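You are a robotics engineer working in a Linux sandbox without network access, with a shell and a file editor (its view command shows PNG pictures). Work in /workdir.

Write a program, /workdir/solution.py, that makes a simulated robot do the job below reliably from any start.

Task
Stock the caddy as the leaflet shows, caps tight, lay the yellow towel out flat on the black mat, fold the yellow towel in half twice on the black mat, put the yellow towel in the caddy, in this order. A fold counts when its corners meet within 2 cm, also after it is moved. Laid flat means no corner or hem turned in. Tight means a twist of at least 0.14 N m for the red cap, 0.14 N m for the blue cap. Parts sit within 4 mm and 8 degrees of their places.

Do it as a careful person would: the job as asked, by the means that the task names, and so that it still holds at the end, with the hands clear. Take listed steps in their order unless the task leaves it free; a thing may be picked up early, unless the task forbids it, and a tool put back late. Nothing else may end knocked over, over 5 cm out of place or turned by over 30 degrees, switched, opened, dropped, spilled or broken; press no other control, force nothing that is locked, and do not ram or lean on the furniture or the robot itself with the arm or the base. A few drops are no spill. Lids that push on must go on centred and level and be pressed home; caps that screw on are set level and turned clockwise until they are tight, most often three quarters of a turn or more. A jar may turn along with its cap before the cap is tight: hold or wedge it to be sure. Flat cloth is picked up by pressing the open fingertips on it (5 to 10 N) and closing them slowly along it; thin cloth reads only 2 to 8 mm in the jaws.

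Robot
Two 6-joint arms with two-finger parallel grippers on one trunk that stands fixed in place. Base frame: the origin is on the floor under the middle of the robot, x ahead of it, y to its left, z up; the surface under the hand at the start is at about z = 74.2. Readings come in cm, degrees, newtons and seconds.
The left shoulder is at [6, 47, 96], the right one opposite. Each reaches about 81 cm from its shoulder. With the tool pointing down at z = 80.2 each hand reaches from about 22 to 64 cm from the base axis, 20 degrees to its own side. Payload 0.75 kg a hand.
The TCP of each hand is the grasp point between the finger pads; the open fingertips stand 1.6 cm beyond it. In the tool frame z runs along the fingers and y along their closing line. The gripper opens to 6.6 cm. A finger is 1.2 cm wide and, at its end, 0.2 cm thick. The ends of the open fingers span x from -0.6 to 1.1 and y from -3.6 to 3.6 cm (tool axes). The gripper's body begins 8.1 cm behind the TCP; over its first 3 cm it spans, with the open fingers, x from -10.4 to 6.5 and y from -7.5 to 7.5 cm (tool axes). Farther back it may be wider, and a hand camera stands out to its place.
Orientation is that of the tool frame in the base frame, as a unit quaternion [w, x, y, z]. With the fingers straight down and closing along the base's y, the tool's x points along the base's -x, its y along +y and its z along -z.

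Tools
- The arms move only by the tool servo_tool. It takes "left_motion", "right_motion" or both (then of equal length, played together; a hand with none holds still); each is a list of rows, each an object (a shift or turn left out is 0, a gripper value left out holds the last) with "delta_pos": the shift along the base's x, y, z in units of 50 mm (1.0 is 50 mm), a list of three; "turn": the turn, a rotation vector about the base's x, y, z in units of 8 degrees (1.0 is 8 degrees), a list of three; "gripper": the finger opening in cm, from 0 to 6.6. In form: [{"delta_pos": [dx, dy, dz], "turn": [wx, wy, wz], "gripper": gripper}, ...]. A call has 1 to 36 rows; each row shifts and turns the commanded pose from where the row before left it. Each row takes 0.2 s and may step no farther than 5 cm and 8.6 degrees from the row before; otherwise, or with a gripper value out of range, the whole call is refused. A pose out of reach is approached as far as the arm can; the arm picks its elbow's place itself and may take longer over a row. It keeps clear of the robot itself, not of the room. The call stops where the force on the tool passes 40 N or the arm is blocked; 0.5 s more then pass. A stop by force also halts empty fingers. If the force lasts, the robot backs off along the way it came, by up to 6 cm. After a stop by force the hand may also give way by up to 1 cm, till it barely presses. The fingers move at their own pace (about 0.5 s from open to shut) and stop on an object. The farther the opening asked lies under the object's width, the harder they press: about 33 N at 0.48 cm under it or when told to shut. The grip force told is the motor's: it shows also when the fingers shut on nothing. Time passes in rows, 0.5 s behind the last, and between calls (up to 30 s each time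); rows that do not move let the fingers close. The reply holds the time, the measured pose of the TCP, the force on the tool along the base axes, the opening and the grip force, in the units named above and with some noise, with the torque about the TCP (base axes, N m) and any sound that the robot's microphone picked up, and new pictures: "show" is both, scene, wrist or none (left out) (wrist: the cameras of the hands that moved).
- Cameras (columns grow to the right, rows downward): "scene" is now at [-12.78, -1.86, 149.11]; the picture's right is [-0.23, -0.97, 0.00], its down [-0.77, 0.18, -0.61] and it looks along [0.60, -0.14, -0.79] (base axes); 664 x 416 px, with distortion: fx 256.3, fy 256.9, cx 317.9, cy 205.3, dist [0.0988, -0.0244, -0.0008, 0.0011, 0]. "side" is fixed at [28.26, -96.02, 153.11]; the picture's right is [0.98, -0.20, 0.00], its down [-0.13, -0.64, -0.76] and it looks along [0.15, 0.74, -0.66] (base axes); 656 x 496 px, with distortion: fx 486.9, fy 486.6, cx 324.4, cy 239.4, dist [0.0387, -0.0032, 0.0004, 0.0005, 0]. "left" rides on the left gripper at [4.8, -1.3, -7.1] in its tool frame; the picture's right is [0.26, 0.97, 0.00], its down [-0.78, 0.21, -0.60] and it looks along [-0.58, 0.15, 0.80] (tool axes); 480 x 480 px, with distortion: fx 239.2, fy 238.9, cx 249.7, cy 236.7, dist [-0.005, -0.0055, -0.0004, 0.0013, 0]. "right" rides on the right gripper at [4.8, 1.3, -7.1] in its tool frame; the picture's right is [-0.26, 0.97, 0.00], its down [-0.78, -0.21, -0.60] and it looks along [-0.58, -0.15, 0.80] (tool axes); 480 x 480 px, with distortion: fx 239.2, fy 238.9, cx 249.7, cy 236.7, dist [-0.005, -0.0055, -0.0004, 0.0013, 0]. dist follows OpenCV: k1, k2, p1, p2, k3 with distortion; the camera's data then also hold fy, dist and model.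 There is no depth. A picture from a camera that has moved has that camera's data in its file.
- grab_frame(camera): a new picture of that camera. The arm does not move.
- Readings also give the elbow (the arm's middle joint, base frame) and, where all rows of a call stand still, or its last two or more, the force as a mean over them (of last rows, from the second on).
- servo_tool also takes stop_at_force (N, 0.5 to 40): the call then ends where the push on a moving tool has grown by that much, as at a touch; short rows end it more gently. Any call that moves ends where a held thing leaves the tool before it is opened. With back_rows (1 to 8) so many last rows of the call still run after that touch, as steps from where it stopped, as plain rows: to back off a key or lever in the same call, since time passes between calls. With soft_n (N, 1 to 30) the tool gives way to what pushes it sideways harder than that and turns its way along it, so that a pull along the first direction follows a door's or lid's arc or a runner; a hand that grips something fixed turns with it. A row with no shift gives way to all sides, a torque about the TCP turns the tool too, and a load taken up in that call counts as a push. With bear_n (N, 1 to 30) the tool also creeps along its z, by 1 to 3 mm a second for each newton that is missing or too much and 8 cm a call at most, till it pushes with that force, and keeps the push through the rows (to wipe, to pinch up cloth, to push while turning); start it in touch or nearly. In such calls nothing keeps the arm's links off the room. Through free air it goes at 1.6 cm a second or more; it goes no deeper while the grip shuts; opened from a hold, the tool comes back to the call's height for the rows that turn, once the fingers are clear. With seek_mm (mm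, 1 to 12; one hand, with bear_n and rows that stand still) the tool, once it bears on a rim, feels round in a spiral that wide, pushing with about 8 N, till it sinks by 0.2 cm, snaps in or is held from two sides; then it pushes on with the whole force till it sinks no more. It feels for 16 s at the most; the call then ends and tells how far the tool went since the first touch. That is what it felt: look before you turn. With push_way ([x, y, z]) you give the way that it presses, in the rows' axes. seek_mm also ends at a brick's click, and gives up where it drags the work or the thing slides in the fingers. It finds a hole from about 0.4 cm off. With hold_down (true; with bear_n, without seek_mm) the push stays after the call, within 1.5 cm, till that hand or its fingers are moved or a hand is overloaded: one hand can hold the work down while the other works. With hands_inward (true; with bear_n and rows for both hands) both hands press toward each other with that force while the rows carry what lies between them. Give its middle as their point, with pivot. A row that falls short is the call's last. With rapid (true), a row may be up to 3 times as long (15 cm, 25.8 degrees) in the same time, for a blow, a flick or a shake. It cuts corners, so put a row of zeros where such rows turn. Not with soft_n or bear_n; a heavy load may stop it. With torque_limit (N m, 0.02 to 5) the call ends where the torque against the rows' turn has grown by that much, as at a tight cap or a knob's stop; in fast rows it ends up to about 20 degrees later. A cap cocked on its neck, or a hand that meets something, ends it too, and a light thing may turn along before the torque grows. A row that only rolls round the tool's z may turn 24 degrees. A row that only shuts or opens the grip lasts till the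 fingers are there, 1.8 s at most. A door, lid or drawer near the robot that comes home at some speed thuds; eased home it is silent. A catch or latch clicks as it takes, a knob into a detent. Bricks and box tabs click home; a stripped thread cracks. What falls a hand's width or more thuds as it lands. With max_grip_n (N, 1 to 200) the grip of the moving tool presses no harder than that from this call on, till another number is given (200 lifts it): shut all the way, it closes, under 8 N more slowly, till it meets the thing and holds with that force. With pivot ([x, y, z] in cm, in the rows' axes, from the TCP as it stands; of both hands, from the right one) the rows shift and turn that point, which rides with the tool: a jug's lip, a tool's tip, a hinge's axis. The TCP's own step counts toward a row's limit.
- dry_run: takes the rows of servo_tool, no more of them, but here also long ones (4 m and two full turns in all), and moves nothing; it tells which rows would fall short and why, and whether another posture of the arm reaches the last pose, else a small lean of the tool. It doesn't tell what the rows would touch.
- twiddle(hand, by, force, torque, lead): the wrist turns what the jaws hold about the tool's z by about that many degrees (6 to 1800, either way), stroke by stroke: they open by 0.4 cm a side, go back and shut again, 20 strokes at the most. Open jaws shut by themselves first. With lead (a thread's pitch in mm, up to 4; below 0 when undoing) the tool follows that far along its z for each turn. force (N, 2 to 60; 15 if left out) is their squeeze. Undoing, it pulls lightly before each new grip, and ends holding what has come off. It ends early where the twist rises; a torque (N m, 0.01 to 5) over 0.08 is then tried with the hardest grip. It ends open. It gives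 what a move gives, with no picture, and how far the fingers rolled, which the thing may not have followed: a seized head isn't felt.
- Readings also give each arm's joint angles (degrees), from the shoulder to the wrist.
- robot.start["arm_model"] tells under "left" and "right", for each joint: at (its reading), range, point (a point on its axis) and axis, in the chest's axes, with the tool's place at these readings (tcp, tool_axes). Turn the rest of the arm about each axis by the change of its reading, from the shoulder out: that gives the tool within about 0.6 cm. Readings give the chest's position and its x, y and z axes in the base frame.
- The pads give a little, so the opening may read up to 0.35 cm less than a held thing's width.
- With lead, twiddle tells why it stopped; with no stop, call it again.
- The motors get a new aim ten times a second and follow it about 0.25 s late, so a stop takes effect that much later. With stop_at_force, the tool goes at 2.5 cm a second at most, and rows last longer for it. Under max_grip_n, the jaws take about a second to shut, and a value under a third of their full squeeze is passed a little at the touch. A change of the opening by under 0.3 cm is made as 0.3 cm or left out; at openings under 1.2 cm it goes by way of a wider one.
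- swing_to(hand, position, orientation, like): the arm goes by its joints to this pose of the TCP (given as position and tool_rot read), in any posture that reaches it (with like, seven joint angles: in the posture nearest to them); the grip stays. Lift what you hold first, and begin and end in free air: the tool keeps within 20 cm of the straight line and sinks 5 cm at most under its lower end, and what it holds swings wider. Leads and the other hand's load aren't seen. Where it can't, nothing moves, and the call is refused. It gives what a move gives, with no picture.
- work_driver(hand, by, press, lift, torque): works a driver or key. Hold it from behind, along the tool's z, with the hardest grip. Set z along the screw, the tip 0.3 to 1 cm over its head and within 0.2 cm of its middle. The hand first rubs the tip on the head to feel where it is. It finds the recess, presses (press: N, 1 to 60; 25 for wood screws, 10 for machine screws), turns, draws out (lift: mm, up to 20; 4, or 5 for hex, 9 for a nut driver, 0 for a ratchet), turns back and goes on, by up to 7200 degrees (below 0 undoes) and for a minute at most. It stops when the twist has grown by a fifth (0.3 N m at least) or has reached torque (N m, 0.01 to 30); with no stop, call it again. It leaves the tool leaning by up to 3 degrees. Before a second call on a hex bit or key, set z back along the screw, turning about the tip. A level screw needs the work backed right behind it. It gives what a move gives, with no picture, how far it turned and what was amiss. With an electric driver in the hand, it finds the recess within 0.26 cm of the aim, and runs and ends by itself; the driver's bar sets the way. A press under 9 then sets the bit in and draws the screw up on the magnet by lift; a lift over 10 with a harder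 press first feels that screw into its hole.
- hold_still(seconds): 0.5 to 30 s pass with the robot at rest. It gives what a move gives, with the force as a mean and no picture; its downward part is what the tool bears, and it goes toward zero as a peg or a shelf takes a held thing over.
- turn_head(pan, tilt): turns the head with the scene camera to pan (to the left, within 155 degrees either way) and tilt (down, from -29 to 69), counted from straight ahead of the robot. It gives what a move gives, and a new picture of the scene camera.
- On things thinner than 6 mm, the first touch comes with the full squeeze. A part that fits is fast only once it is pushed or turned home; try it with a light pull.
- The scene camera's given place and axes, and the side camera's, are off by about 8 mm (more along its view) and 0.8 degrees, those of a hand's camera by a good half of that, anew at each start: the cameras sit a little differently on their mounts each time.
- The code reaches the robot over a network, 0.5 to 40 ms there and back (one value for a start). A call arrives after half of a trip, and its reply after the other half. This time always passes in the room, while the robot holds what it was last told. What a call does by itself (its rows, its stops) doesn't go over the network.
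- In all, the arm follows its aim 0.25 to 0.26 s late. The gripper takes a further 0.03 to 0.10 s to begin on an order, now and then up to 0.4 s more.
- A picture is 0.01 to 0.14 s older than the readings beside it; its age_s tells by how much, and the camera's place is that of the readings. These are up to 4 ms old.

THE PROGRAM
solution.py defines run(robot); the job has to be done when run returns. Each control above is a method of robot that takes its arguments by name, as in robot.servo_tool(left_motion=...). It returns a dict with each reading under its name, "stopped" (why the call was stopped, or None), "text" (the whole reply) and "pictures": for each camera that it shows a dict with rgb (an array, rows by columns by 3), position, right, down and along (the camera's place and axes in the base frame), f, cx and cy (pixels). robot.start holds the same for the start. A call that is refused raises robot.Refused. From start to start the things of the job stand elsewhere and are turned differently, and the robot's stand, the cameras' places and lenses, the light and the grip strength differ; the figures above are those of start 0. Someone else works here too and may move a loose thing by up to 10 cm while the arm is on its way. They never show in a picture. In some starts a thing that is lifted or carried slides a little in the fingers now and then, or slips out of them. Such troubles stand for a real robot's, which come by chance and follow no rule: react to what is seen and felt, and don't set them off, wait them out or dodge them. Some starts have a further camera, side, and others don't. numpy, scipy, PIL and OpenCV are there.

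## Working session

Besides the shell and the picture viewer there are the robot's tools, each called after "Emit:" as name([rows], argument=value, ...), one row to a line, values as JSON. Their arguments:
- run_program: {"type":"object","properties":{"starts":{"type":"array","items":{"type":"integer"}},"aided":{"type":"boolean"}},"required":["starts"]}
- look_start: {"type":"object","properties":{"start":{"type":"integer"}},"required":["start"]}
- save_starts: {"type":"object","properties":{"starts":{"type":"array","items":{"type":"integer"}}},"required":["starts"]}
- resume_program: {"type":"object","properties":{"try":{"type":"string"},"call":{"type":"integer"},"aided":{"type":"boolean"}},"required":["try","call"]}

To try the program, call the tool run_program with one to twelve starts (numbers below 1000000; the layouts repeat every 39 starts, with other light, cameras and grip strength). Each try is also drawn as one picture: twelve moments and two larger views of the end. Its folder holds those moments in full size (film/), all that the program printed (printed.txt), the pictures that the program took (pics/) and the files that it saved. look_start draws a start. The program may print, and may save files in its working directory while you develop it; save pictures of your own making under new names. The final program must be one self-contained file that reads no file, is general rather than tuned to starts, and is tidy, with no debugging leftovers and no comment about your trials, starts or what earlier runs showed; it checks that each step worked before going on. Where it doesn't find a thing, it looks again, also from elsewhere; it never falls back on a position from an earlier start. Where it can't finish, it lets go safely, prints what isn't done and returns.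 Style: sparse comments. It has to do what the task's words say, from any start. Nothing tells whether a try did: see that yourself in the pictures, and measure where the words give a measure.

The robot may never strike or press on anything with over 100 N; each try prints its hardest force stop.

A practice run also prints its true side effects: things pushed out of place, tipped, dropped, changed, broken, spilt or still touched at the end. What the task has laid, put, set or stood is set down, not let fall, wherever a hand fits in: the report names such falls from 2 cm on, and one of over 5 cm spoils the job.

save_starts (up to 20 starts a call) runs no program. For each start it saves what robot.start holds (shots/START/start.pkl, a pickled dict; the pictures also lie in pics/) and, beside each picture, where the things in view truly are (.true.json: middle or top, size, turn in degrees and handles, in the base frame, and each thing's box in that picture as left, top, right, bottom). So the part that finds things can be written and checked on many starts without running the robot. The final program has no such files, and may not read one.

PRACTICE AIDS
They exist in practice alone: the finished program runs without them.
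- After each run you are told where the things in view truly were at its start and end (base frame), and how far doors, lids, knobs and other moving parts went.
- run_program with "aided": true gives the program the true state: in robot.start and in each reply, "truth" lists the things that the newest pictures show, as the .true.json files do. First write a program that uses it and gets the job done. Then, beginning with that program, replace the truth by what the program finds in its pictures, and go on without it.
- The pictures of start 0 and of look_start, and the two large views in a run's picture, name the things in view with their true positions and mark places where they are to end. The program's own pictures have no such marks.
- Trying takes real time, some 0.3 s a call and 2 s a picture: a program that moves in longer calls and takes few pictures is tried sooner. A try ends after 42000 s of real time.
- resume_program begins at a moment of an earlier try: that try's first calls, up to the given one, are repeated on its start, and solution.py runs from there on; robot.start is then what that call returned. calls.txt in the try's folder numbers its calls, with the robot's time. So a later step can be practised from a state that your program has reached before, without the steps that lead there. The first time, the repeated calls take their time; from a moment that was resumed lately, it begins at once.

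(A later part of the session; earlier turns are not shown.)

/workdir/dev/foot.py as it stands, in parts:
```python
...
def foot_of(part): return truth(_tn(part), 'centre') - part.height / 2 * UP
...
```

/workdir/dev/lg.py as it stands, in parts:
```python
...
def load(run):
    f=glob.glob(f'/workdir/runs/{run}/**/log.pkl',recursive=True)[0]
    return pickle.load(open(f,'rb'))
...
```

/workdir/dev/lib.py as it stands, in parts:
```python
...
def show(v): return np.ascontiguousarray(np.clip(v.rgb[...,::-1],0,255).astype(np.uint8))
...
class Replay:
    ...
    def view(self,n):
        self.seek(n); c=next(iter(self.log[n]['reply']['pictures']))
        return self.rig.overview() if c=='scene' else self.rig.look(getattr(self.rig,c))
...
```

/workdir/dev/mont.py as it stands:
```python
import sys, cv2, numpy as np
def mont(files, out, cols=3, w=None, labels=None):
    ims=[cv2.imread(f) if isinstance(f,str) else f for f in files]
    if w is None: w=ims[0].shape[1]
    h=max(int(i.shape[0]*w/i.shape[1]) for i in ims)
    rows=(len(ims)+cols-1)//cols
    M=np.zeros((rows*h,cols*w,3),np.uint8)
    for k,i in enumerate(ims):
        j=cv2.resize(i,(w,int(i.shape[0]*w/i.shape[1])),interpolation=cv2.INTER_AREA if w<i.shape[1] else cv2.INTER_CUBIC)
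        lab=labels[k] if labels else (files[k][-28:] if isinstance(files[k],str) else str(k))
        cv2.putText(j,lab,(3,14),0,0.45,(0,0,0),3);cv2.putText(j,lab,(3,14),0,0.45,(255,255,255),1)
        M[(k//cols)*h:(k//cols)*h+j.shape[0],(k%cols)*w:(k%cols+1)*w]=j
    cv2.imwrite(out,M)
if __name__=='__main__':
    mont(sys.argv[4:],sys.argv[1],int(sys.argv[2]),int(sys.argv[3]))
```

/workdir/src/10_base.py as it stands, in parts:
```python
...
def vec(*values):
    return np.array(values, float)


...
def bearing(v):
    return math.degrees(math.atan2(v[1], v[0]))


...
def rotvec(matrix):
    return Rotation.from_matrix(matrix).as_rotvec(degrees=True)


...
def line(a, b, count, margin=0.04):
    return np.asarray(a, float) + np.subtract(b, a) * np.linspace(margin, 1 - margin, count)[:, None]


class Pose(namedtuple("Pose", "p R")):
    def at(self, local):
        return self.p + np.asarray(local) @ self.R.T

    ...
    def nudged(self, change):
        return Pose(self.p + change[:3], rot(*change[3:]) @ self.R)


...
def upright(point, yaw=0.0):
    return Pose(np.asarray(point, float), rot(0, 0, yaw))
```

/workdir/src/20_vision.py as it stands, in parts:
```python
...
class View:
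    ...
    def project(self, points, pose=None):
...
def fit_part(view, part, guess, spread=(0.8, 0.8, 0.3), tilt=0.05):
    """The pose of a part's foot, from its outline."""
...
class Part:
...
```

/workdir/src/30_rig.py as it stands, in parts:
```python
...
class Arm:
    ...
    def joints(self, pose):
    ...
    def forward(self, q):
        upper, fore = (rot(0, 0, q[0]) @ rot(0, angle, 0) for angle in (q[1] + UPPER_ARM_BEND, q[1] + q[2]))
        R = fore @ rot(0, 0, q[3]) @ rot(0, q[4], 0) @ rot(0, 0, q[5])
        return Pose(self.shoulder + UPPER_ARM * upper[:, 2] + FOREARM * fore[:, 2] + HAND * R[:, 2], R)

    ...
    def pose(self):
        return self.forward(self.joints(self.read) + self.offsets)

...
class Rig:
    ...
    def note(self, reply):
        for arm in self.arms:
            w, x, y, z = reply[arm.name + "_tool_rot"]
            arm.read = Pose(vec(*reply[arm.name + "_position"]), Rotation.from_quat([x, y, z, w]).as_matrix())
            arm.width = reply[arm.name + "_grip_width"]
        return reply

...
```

View /workdir/v/a.png

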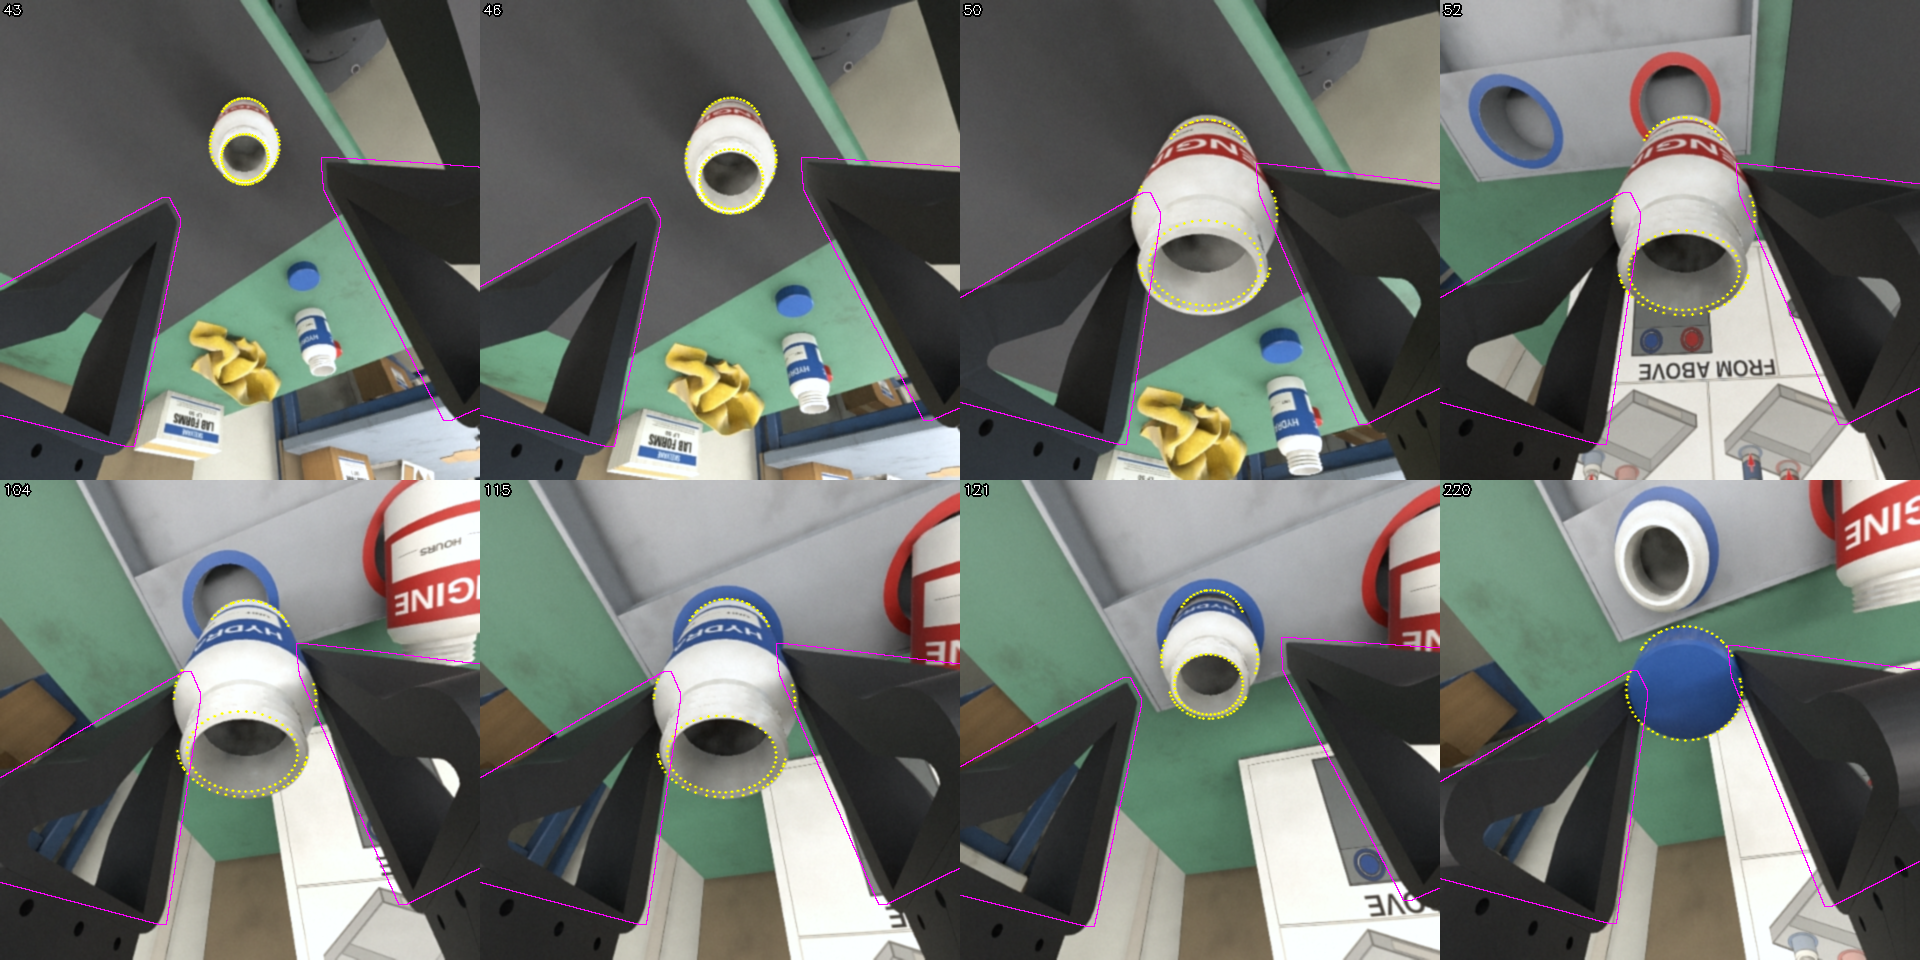

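```bash
cd /workdir; cat > dev/t6.py <<'EOF'
exec(open('/workdir/dev/lib.py').read())
R=Replay('007_start33'); arm=R.rig.right; prev=None
for n,e in enumerate(R.log[:122]):
    if e['call']!='servo_tool' or 'right_motion' not in e['args']: continue
    R.rig.note(e['reply']); a=Pose(*e['aim']['right']); q=arm.joints(arm.read); qa=arm.joints(a)
    if prev is not None and n>38: print(n,len(e['args']['right_motion']),'B' if 'bear_n' in e['args'] else ' ','daim',(qa-prev[1]).round(1),'moved',(q-prev[0]).round(1),'err',(q-qa).round(2),'F',e['reply']['right_ft_force'])
    prev=(q,qa)
EOF
python3 dev/t6.py | sed 's/  */ /g'
```

```text
42 14 daim [ 87. 72.9 -56.2 0.1 -15.5 8.3] moved [ 88.5 71.9 -55.3 0.1 -15.5 9.8] err [-0.38 -0.37 -0.52 1.2 1.04 -0.21] F [-0.7, -1.2, 3.3]
44 1 daim [-0.1 2.8 2.6 -0. -5.4 -0.1] moved [-0. 2.7 2.9 0. -5.2 -0.5] err [-0.32 -0.49 -0.26 1.25 1.16 -0.58] F [0.8, 2.6, 2.8]
45 1 daim [ 0.3 0.5 0.2 -1.3 -1.1 0.6] moved [ 0.1 0.5 0.2 -1.3 -1.2 0.4] err [-0.51 -0.49 -0.29 1.23 1.11 -0.83] F [1.6, 1.9, 3.9]
47 3 daim [ 0.2 4.7 2.5 -0.1 -7.2 0.4] moved [ 0.1 4.9 2.2 0.1 -7. 0.1] err [-0.6 -0.31 -0.58 1.36 1.31 -1.11] F [1.1, 1.9, 3.2]
48 1 daim [0. 0. 0. 0. 0. 0.] moved [ 0.1 -0. 0.6 -0.3 -0.5 0.2] err [-0.48 -0.35 0.01 1.09 0.79 -0.88] F [-3.4, -7.1, 2.5]
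49 3 daim [-0.5 -3.2 -1.3 1.3 4.9 -1. ] moved [-0.3 -1.6 -0.7 1.3 4.8 -0.7] err [-0.22 1.26 0.63 1.08 0.64 -0.54] F [0.2, 1.3, -5.9]
51 16 daim [-53.4 -9. 5.8 0.7 2.9 -0.3] moved [-53.7 -10.9 4.5 0.6 4. -0.4] err [-0.49 -0.69 -0.61 1.01 1.73 -0.7 ] F [2.3, -0.3, 2.7]
53 3 daim [-0.9 2.3 4.2 2.4 -0.2 -2. ] moved [-0.5 2.1 5. 2.2 -1.1 -1.5] err [-0.13 -0.85 0.13 0.78 0.83 -0.28] F [1.2, 0.9, 3.3]
54 1 daim [ 0.1 1.2 0. -0.8 -1.4 0.3] moved [-0. 1.2 0.2 -0.1 -1.4 -0.3] err [-0.29 -0.84 0.27 1.45 0.82 -0.86] F [3.1, 0.7, 3.6]
55 1 daim [ 0.2 -0. -0.1 -0.7 -0. 0.6] moved [ 0. 0.2 0. -0.7 0.2 0.3] err [-0.41 -0.63 0.38 1.41 0.98 -1.13] F [-7.8, -1.7, 0.4]
56 1 daim [ 0.1 -0.2 -0.1 0. -0.2 0.3] moved [ 0.1 -0. 0.1 -0.3 -0.2 0.7] err [-0.39 -0.45 0.57 1.07 0.99 -0.67] F [-5.9, -0.9, 0.4]
57 1 daim [-0. -0.2 -0.2 0.3 -0. -0.5] moved [-0. 0.1 -0.1 0.4 -0.1 -0.5] err [-0.4 -0.21 0.64 1.17 0.94 -0.76] F [-5.9, -1.4, -0.5]
59 1 daim [-0.1 1.5 -3.3 0.1 5.4 -0.2] moved [-0.1 0.7 -2.9 0.2 4.8 0. ] err [-0.34 -0.98 1.09 1.23 0.28 -0.53] F [-10.3, -1.7, -0.1]
60 1 daim [-0.1 0.8 -0.4 -0.1 0.6 -0.1] moved [ 0. 0.8 -0.7 -0.1 0.9 -0.1] err [-0.26 -0.9 0.86 1.26 0.49 -0.48] F [-10.2, -1.1, 0.3]
61 1 daim [-0.1 -0.1 0.2 -0. -0.2 -0. ] moved [-0. 0. -0. -0. -0. -0.] err [-0.22 -0.8 0.6 1.28 0.71 -0.47] F [-3.8, 0.2, 1.2]
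62 1 daim [-0. -0.1 0.3 -0. -0.2 -0. ] moved [-0. 0. -0. -0. 0. -0.] err [-0.2 -0.69 0.32 1.3 0.94 -0.48] F [-4.2, -0.2, 2.3]
64 12 B daim [0. 0. 0. 0. 0. 0.] moved [-0.1 1.2 0.3 0.1 -2.3 -0.2] err [-0.29 0.48 0.61 1.38 -1.32 -0.69] F [2.6, 1.3, 6.6]
65 12 B daim [-0.3 0.5 0.6 1.4 -1.3 -0.7] moved [ 0. 1.4 -1.3 -0.3 -0.1 0.8] err [ 0.01 1.38 -1.28 -0.29 -0.1 0.8 ] F [7.2, -2.1, 11.0]
66 6 B daim [ 0. 1.4 -1.3 -0.3 -0.1 0.8] moved [-0.1 0.1 0.1 0.2 -1.4 -0.1] err [-0.11 0.1 0.14 0.18 -1.4 -0.09] F [4.5, -3.3, 15.9]
67 2 daim [-0.1 0.1 0.1 0.2 -1.4 -0.1] moved [ 1. 1.1 0.8 -0. -0.3 0.1] err [ 0.98 1.1 0.75 -0.02 -0.26 0.1 ] F [-3.3, -1.7, 3.3]
68 3 daim [ 1. -4.6 -3.3 -0.1 9.4 0.7] moved [ 1.2 -3.5 -1.7 0. 8.5 0.9] err [ 1.17 2.16 2.3 0.13 -1.13 0.38] F [1.2, -0.3, -5.5]
70 11 daim [-33.6 -71.2 49.6 -3.2 12. -7.2] moved [-32. -74.3 49.6 -3.3 12.9 -6. ] err [ 2.82 -0.94 2.3 0.04 -0.21 1.67] F [4.6, -0.5, 2.8]
89 14 daim [ 87.4 72.5 -55.7 0. -16.8 8.6] moved [ 85.7 76.4 -61.4 0.1 -14.5 7.2] err [ 1.12 2.94 -3.34 0.18 2.13 0.21] F [0.6, 2.3, 2.9]
91 1 daim [ 0.2 3.3 1.6 -0. -4.9 0.2] moved [ 0. 3.5 1.2 -0. -4.6 0.1] err [ 0.96 3.17 -3.77 0.15 2.48 0.13] F [0.8, 0.7, 3.0]
92 1 daim [-1. -3. 3.4 -0.1 -2.3 -0.2] moved [-0.7 -1.2 3.4 -0.2 -2.6 -0.2] err [ 1.29 4.97 -3.76 0.09 2.1 0.1 ] F [7.2, 13.5, -1.2]
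93 1 daim [-0.3 -1.8 0. 0.1 0.4 0.1] moved [-0.1 -1.8 0.2 -0. -0. 0.1] err [ 1.45 4.94 -3.53 -0.02 1.74 0.17] F [6.2, 12.2, -1.6]
95 3 daim [-0.2 3.8 4.3 0. -8.1 -0.2] moved [-0.3 1.7 4.4 -0. -7.7 0. ] err [ 1.3 2.84 -3.39 -0.08 2.11 0.36] F [0.9, 2.4, 3.9]
96 1 daim [ 0.2 2.5 -1. 0.1 0.2 -0.1] moved [-0. 2.5 -0.2 -0.1 0. 0. ] err [ 1.13 2.81 -2.57 -0.19 1.88 0.43] F [-5.6, -10.4, 1.7]
97 1 daim [ 0.2 0.1 -1. 0.2 0.4 -0.1] moved [ 0. 0.5 -1.6 0.4 0.5 -0.3] err [ 0.99 3.26 -3.14 0.02 2.07 0.23] F [0.5, 0.4, 1.4]
98 1 daim [ 0.1 -0.4 0.5 -0.2 -0.2 0.2] moved [ 0.1 -0.1 0.4 0. -0.4 0.1] err [ 0.99 3.63 -3.23 0.26 1.86 0.15] F [3.7, 6.9, -0.4]
99 1 daim [ 0. -0.4 0.1 -0.2 0.2 0.1] moved [ 0.1 0.1 -0.1 -0.5 0.4 0.3] err [ 1.06 4.09 -3.37 0.02 2.02 0.36] F [-0.8, -1.2, -2.3]
100 1 daim [0. 0. 0. 0. 0. 0.] moved [ 0. -0. -0. 0. 0. 0.] err [ 1.08 4.09 -3.38 0.02 2.03 0.38] F [1.4, 2.9, 0.3]
101 2 daim [ 1. 1. -4.4 0.3 5.7 0.2] moved [ 0.9 0.1 -3.6 0.3 5. -0.2] err [ 0.98 3.13 -2.54 0.05 1.35 0.01] F [-5.9, -12.2, -0.1]
103 18 daim [-67.4 -10.5 8.6 -0.3 1.5 0.1] moved [-67.3 -12.9 12.1 -0.4 0.3 0.4] err [ 1. 0.7 0.92 -0.06 0.14 0.3 ] F [0.9, -1.1, 3.6]
105 3 daim [-0.4 -0.7 8.6 1.3 -6.4 -1. ] moved [-0.2 -0. 8.6 1.4 -6.7 -0.9] err [ 1.25 1.35 0.95 0.12 -0.2 0.34] F [9.8, -0.4, 4.0]
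106 1 daim [-1.2 -0.9 -0.9 -0. -0.3 -0.4] moved [-1.3 -0.1 -0.1 -0.1 -0.1 -0.3] err [1.13 2.14 1.73 0.1 0.01 0.43] F [5.0, -0.6, -4.8]
107 1 daim [ 0.1 -0.8 -0.7 -0. -0.3 -0.1] moved [ 0. -1. -0.1 -0. -0.6 -0.1] err [ 1.07 1.96 2.4 0.06 -0.3 0.48] F [1.1, -0.3, -4.9]
108 1 daim [ 0.1 0.1 -0.6 -0. 0.3 -0. ] moved [-0. -0. -0.8 0. 0.1 -0.1] err [ 0.98 1.85 2.19 0.09 -0.5 0.35] F [-1.2, 0.1, -4.7]
109 1 daim [ 0.1 0. 0.3 -0.1 0.2 0.1] moved [ 0.1 -0.1 0.1 0. -0.1 0.1] err [ 1. 1.71 2.01 0.15 -0.81 0.32] F [7.2, -0.5, -3.4]
111 1 daim [ 0.4 0.1 1.4 -1.5 -2.3 1.1] moved [ 0.4 -0. 0.5 -1.5 -1.4 0.8] err [0.96 1.6 1.08 0.18 0.03 0.06] F [8.6, -0.3, -0.3]
112 1 daim [ 0. 0.2 0.9 -0.1 -0.8 0.4] moved [ 0. 0. 1.2 -0.1 -1.2 0.1] err [ 0.93 1.46 1.42 0.12 -0.41 -0.22] F [8.9, -0.8, 0.1]
113 1 daim [ 0. 0.2 -0.4 0.1 0.5 0.3] moved [ 0.1 -0. 0.1 0. -0. 0.6] err [ 1.02 1.25 1.9 0.06 -0.91 0.08] F [5.2, -0.9, -1.2]
114 1 daim [-0.1 0.2 -0.5 0.1 0.5 -0.3] moved [ 0.1 0. -0.2 -0.1 0.8 0.2] err [ 1.23 1.04 2.13 -0.15 -0.6 0.57] F [-6.6, -0.3, -1.5]
116 12 B daim [0. 0. 0. 0. 0. 0.] moved [-0. 1.2 0.1 0. -2.2 -0. ] err [ 1.2 2.2 2.23 -0.13 -2.77 0.55] F [-1.8, -0.2, 8.5]
117 12 B daim [ 1.2 2.2 2.2 -0.1 -2.8 0.6] moved [-0.1 2.9 1.1 -0. -4.3 0. ] err [-0.15 2.9 1.14 -0.03 -4.27 0.02] F [-4.8, 0.4, 0.5]
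118 6 B daim [-0.1 2.9 1.1 -0. -4.3 0. ] moved [-0. 0.2 0.2 0. -0.9 -0.2] err [-0.04 0.2 0.17 0.01 -0.95 -0.16] F [-2.6, -0.8, 18.2]
119 2 daim [-0. 0.2 0.2 0. -0.9 -0.2] moved [ 0. -0. -0.1 -0. 0.2 0. ] err [ 0.01 -0.01 -0.07 -0. 0.2 0.01] F [3.2, 0.2, 1.0]
120 3 daim [ 0. -6.7 -3.4 0.1 10.2 -0.1] moved [ 0. -4.5 -2.3 -0.1 8.4 0.1] err [ 0.03 2.22 1. -0.2 -1.61 0.27] F [0.3, 0.6, -6.2]
```

```bash
cd /workdir; cat > dev/t7.py <<'EOF'
exec(open('/workdir/dev/lib.py').read())
def jac(arm,q):
    p=arm.forward(q); return np.column_stack([np.r_[(arm.forward(q+d).p-p.p)/100,np.radians(rotvec(arm.forward(q+d).R@p.R.T))]/np.radians(.01) for d in np.eye(6)*.01])
for run in sys.argv[1:]:
  log=pickle.load(open(f'/workdir/runs/{run}/log.pkl','rb'))
  class B: start=log[0]['reply']
  rig=Rig(B)
  for arm in rig.arms:
    h=arm.name; D=[]; prev=None
    for n,e in enumerate(log):
        if e['call']!='servo_tool' or h+'_motion' not in e['args']: continue
        if 'bear_n' in e['args']: break
        rig.note(e['reply']); a=Pose(*e['aim'][h]); q=arm.joints(arm.read); qa=arm.joints(a)
        tau=jac(arm,q).T@np.r_[e['reply'][h+'_ft_force'],e['reply'][h+'_torque']]
        # offset of the command is constant in cartesian space
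        D.append((q-qa,tau,np.linalg.inv(jac(arm,q)),q-prev if prev is not None else q*0,q)); prev=q
    E=np.array([d[0] for d in D]); T=np.array([d[1] for d in D]); M=np.array([d[3] for d in D])
    A=np.vstack([np.hstack([np.diag(d[1]),np.degrees(d[2])]) for d in D]); x=np.linalg.lstsq(A,E.ravel(),rcond=None)[0]
    print(run,h,len(D),'deg/Nm',x[:6],'cmd offset',x[6:9]*100,np.degrees(x[9:]),'res',(A@x-E.ravel()).reshape(-1,6).std(0))
    for j in range(6):
        print('   j',j,'tau when moved +',np.sort(T[M[:,j]>1.5,j]).round(2),' -',np.sort(T[M[:,j]<-1.5,j]).round(2))
EOF
python3 dev/t7.py 007_start33 007_start10| sed 's/  */ /g'
```

```text
007_start33 left 21 deg/Nm [-0.12 0.16 0.19 0.29 -0.1 -1.51] cmd offset [0.01 0.12 0.24] [-0.42 0.49 0.11] res [0.25 0.4 0.46 0.2 0.38 0.22]
 j 0 tau when moved + [-0.31 0.13] - [-0.41 -0.17 0.11 0.16]
 j 1 tau when moved + [-1.66 -1.49 -1.39 -1.21 -1.09 -1.03 2.14] - [0.73 1.88]
 j 2 tau when moved + [-1.51 -1.43 -1.37 -0.53 1.72] - [-1.45 3.79]
 j 3 tau when moved + [] - []
 j 4 tau when moved + [-0.35 -0.12 -0.03 2.69] - [-0.4 -0.28 -0.28 -0.23 -0.19 -0.18 0.07]
 j 5 tau when moved + [-0.03 -0.02] - [-0.1 -0.01 0.01]
007_start33 right 21 deg/Nm [ 0.67 0.11 0.27 -0.1 -0.28 -1.13] cmd offset [-0.33 0.21 0.59] [0.8 0.79 0.28] res [0.24 0.5 0.39 0.26 0.62 0.33]
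 j 0 tau when moved + [-0.02 0.04 0.15] - [-0.33 -0.25 -0.2 ]
 j 1 tau when moved + [-1.77 -1.49 -1.43 -1.42 1.26] - [-1.24 -0.02 2.59]
 j 2 tau when moved + [-1.6 -1.33 -1.32 -1.18 -1.15 -1.13 -0.97] - [-0.4 3.1 3.52]
 j 3 tau when moved + [0.13] - []
 j 4 tau when moved + [-1.01 -0.58 -0.19 1.82 2.45] - [-0.29 -0.17 -0.13 -0.05 0.49]
 j 5 tau when moved + [0.01 0.02 0.02] - [0.01 0.02 0.03]
007_start10 left 19 deg/Nm [-0.66 0.12 0.24 0.5 -0.24 -0.33] cmd offset [-0.3 0.13 0.04] [-0.31 0.24 0.26] res [0.32 0.46 0.48 0.19 0.25 0.37]
 j 0 tau when moved + [0.16 0.3 ] - [-0.29 -0.12 -0.02 0.23]
 j 1 tau when moved + [-1.59 -1.24 -1.15 -1.03 -0.81 1.66] - [0.4 1.25]
 j 2 tau when moved + [-1.36 -1.28 -1.09 -0.7 2.11] - [-1.23 -1.11 3.24]
 j 3 tau when moved + [] - [-0.1]
 j 4 tau when moved + [-0.58 -0.18 0.49 2.29] - [-0.51 -0.21 -0.06 0.06 0.15 0.16]
 j 5 tau when moved + [-0.05 -0.02] - [-0.03 0.01 0.03]
007_start10 right 6 deg/Nm [ 2.09 -0.06 0.33 -1.63 -0.36 7.37] cmd offset [-0.18 0.09 0.66] [0.55 0.69 0.57] res [0.26 0.34 0.17 0.32 0.41 0.28]
 j 0 tau when moved + [-0.18 -0.05 0.05] - [-0.43 -0.12]
 j 1 tau when moved + [-1.73 -1.53 1.45] - [0.37]
 j 2 tau when moved + [-1.4 -1.13 -0.23] - [-1.04 3.43]
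 j 3 tau when moved + [] - []
 j 4 tau when moved + [-0.78 2.09] - [-0.22 -0.11 -0.03]
 j 5 tau when moved + [0.01 0.02 0.03] - [0.03 0.05]
```

```bash
cd /workdir; cat > dev/t8.py <<'EOF'
exec(open('/workdir/dev/lib.py').read())
def jac(arm,q):
    p=arm.forward(q); return np.column_stack([np.r_[(arm.forward(q+d).p-p.p),(rotvec(arm.forward(q+d).R@p.R.T))]/(.01) for d in np.eye(6)*.01])
for run in sys.argv[1:]:
  log=pickle.load(open(f'/workdir/runs/{run}/log.pkl','rb'))
  class B: start=log[0]['reply']
  rig=Rig(B); print(log[0]['reply']['left_position'],log[0]['reply']['left_tool_rot'],log[0]['reply']['right_position'],log[0]['reply']['right_tool_rot'])
  for arm in rig.arms:
    h=arm.name; D=[]; a=arm.aim
    for n,e in enumerate(log):
        if e['call']!='servo_tool' or h+'_motion' not in e['args']: continue
        if 'bear_n' in e['args']: break
        Q=[]
        for r in e['args'][h+'_motion']:
            a=a.nudged(np.r_[np.array(r.get('delta_pos',[0,0,0]))*5,np.array(r.get('turn',[0,0,0]))*8]); Q.append(arm.joints(a))
        rig.note(e['reply']); q=arm.joints(arm.read); D.append((np.array(Q),q,np.linalg.inv(jac(arm,q)),n))
    def sim(x):
        s=D[0][0][0].copy(); out=[]
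        for Q,q,Ji,n in D:
            for qa in Q: s=np.clip(s,qa-x[:6],qa+x[:6])
            out.append(q-s-Ji@x[6:12])
        return np.array(out)
    f=least_squares(lambda x:np.r_[sim(x).ravel(),x[6:]*.05],np.r_[.2,1,.8,.15,.3,.2,np.zeros(6)],loss='soft_l1',f_scale=.2)
    print(run,h,'play',f.x[:6],'offset',f.x[6:],'res',sim(f.x).std(0))
    if run.endswith('33'):
        for d,r in zip(D,sim(f.x)): print(d[3],len(d[0]),r,'lastmove',(d[0][-1]-d[0][max(-3,-len(d[0]))]).round(0), d[1].round()[1:5])
EOF
python3 dev/t8.py 007_start33 007_start10| sed 's/  */ /g'
```

```text
[35.62, 21.72, 106.15] [-0.005, 0.002, 1.0, 0.004] [28.59, -4.04, 105.59] [-0.003, -0.003, 1.0, -0.007]
007_start33 left play [0.23 0.19 0.39 0.2 0.51 0.15] offset [-0.02 0.08 0.2 -0.55 0.35 -0.02] res [0.21 0.43 0.38 0.14 0.26 0.21]
1 14 [ 0. -0.83 0.06 -0.12 -0.17 -0.17] lastmove [19. -2. 4. -0. -2. 16.] [-36. 120. -1. 95.]
3 12 [-0.24 0.44 0.05 0.13 0.37 -0.06] lastmove [ -4. 21. -33. 0. 13. 5.] [ 38. 44. -0. 107.]
5 5 [ 0.35 1.25 -1.41 -0.13 0.31 -0.33] lastmove [ 4. 2. 2. 0. -3. 10.] [38. 54. -1. 96.]
7 5 [-0.22 0.42 0.14 -0.11 -0.36 -0.1 ] lastmove [ 0. 2. 9. 0. -10. 0.] [38. 63. -1. 87.]
9 14 [-0.72 -0.32 0.39 -0.23 -0.09 -0.76] lastmove [27. -2. -1. -0. 2. 15.] [-35. 122. -0. 94.]
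18 9 [ 0.23 -0.4 -0.36 0.02 0.63 0.33] lastmove [-4. 10. -1. 0. -9. 3.] [ 1. 121. -0. 58.]
20 1 [ 0.04 -0.63 0.02 0.07 0.49 0.05] lastmove [0. 0. 0. 0. 0. 0.] [ 5. 124. -0. 50.]
21 1 [ 0.07 -0.41 0.05 -0.1 0.16 0. ] lastmove [0. 0. 0. 0. 0. 0.] [ 7. 124. 0. 48.]
23 3 [ 0.07 -0.36 0.04 -0.1 0.01 0.03] lastmove [-0. 6. 1. 0. -7. -0.] [ 15. 126. 1. 38.]
24 1 [-0.04 -0.25 0.28 0.37 -0.25 -0.03] lastmove [0. 0. 0. 0. 0. 0.] [ 15. 127. 1. 37.]
25 1 [-0.02 -0.14 0.24 -0.07 0.37 0.07] lastmove [0. 0. 0. 0. 0. 0.] [ 15. 127. 0. 38.]
26 1 [-0.02 0.16 0.21 -0.07 0.4 0.18] lastmove [0. 0. 0. 0. 0. 0.] [ 15. 127. 0. 38.]
27 1 [-0. 0.16 0.31 -0.04 -0.03 0.02] lastmove [0. 0. 0. 0. 0. 0.] [ 15. 127. 0. 38.]
28 1 [-0.04 0.14 0.29 0.2 -0.05 -0.11] lastmove [0. 0. 0. 0. 0. 0.] [ 15. 127. 1. 38.]
29 2 [0.12 0.32 0.5 0.15 0.02 0. ] lastmove [ 0. -2. -0. -0. 3. 1.] [ 10. 126. 0. 43.]
31 12 [-0.1 0.18 -0.04 -0.07 -0.03 0.16] lastmove [ 0. 4. 5. 0. -9. -0.] [41. 72. 0. 66.]
33 2 [-0.14 0.02 0.28 0.06 -0.2 -0.02] lastmove [-0. 1. 0. 0. -1. -0.] [42. 73. 1. 63.]
34 1 [ 0.15 0.16 -0.01 0.02 -0.11 0.14] lastmove [0. 0. 0. 0. 0. 0.] [43. 73. 1. 63.]
35 1 [ 0.13 0.1 0.19 0.08 -0.06 0.1 ] lastmove [0. 0. 0. 0. 0. 0.] [43. 73. 1. 63.]
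36 1 [ 0.16 0.2 0.43 0.05 -0.19 0.04] lastmove [0. 0. 0. 0. 0. 0.] [43. 73. 1. 63.]
37 1 [ 0.03 0.18 0.07 0.15 0.09 -0.11] lastmove [0. 0. 0. 0. 0. 0.] [43. 72. 1. 63.]
007_start33 right play [-0.58 0.12 0.35 0.06 0.46 0.16] offset [-0.49 0.39 0.46 0.95 0.77 0.48] res [0.29 0.42 0.46 0.23 0.56 0.31]
1 14 [-0.22 -0.01 -0.5 0.56 -0.87 -0.3 ] lastmove [-28. 1. 2. 0. -3. -25.] [-36. 120. 1. 96.]
10 11 [-0. 0.12 0.08 -0.32 0.14 0.14] lastmove [ 4. 19. -27. 0. 10. -4.] [ 31. 54. 1. 103.]
12 5 [-0.23 0.9 -1.59 0.03 1.19 0.05] lastmove [ -4. 2. 2. -0. -3. -10.] [32. 63. 1. 94.]
14 5 [-0.05 -0.23 0.3 0.15 0.07 0.08] lastmove [ 0. 2. 8. 0. -10. 0.] [33. 71. 1. 84.]
16 12 [-1.11 0.89 -0.9 0.66 -0.59 -1.31] lastmove [-26. -6. 1. 0. 3. -15.] [-35. 120. 1. 95.]
42 14 [-0.06 0.08 0.13 0.09 0.43 0.08] lastmove [ 2. 10. -9. -0. -1. -4.] [37. 65. 1. 79.]
44 1 [ 0.01 0.05 0.24 0.12 0.6 -0.18] lastmove [0. 0. 0. 0. 0. 0.] [40. 68. 1. 74.]
45 1 [-0.18 0.07 0.19 0.01 0.57 -0.08] lastmove [0. 0. 0. 0. 0. 0.] [40. 68. 0. 73.]
47 3 [-0.27 0.35 -0.29 0.09 0.87 -0.21] lastmove [ 0. 3. 1. -0. -5. 0.] [45. 70. 0. 66.]
48 1 [-0.16 0.32 0.29 -0.19 0.35 0.04] lastmove [0. 0. 0. 0. 0. 0.] [45. 71. -0. 66.]
49 3 [ 0.1 1.65 0.29 -0.02 1.07 -0.02] lastmove [-0. -2. -1. 1. 3. -1.] [44. 70. 1. 70.]
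51 16 [-0.02 0.13 -0.58 -0.02 0.27 0.03] lastmove [ 0. 2. 5. 0. -7. -0.] [33. 74. 2. 74.]
53 3 [ 0.31 -0.01 0.04 -0.18 -0.57 0.27] lastmove [-1. 2. 3. 2. -0. -1.] [35. 79. 4. 73.]
54 1 [ 0.16 0.01 0.15 0.36 -0.57 0. ] lastmove [0. 0. 0. 0. 0. 0.] [36. 79. 4. 72.]
55 1 [ 0.04 0.21 0.16 0.31 -0.39 -0.21] lastmove [0. 0. 0. 0. 0. 0.] [36. 80. 3. 72.]
56 1 [ 0.05 0.17 0.24 -0. -0.39 0.26] lastmove [0. 0. 0. 0. 0. 0.] [36. 80. 3. 72.]
57 1 [ 0.05 0.41 0.13 0.19 -0.44 -0.16] lastmove [0. 0. 0. 0. 0. 0.] [36. 79. 3. 72.]
59 1 [ 0.1 -0.13 0.25 0.3 -0.15 0. ] lastmove [0. 0. 0. 0. 0. 0.] [37. 77. 3. 77.]
60 1 [ 0.17 -0.05 0. 0.24 0.08 0.06] lastmove [0. 0. 0. 0. 0. 0.] [38. 76. 3. 77.]
61 1 [ 0.21 -0.04 -0.01 0.23 0.08 0.07] lastmove [0. 0. 0. 0. 0. 0.] [38. 76. 3. 77.]
62 1 [ 0.23 -0.02 -0.04 0.25 0.09 0.05] lastmove [0. 0. 0. 0. 0. 0.] [38. 76. 3. 77.]
[41.89, 34.42, 107.67] [-0.007, 0.002, 1.0, 0.003] [34.97, -4.14, 99.0] [-0.004, -0.002, 1.0, -0.007]
007_start10 left play [0.18 0.42 0.25 0.09 0.28 0.13] offset [-0.39 0.06 -0.01 -0.34 0.21 0.01] res [0.31 0.35 0.56 0.18 0.26 0.34]
007_start10 right play [-0.63 0. 0.75 0.25 0.79 0.13] offset [-0.34 0.32 0.69 0.99 0.57 0.55] res [0.24 0.34 0.23 0.19 0.25 0.22]
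```

```bash
cd /workdir; cat > dev/t9.py <<'EOF'
exec(open('/workdir/dev/lib.py').read())
R=Replay('007_start33'); ims=[]
for n,c,h in((32,'red','left'),(83,'blue','left'),(102,'blue','right'),(46,'red','right')):
    v=R.view(n); p=Part(c,'bottle'); v.clear[:]=1
    foot,q=fit_part(v,p,upright(foot_of(p)+vec(.2,.1,0)*(h=='right')),(.5,.5,.5),3); print(n,q,foot.p-foot_of(p),rotvec(foot.R))
    a0=bearing(v.pose.p-foot.p); A=np.radians(a0+np.arange(-70,70,.5)); Z=np.arange(7,-.5,-.02)
    P=np.stack(np.broadcast_arrays(2.4*np.cos(A)[None],2.4*np.sin(A)[None],Z[:,None]),-1)
    im=cv2.remap(show(v),v.project(foot.at(P)).astype(np.float32),None,1)
    for z in range(7): cv2.line(im,(0,int((7-z)/.02)),(20,int((7-z)/.02)),(0,255,255)); cv2.putText(im,str(z),(22,int((7-z)/.02)+4),0,.4,(0,255,255))
    ims.append(im)
mont(ims,'v/a.png',4,280)
EOF
python3 dev/t9.py
```

```text
32 0.8888888888888888 [ 0.06 -0.14  0.13] [-0.65  0.65  0.  ]
83 0.8888888888888888 [ 0.06 -0.12  0.15] [-0.48 -0.03  0.  ]
102 0.8888888888888888 [0.17 0.   0.01] [-1.96  1.33  0.  ]
46 0.7407407407407407 [ 0.9   0.88 -0.37] [ 3.64 -3.39  0.  ]
```

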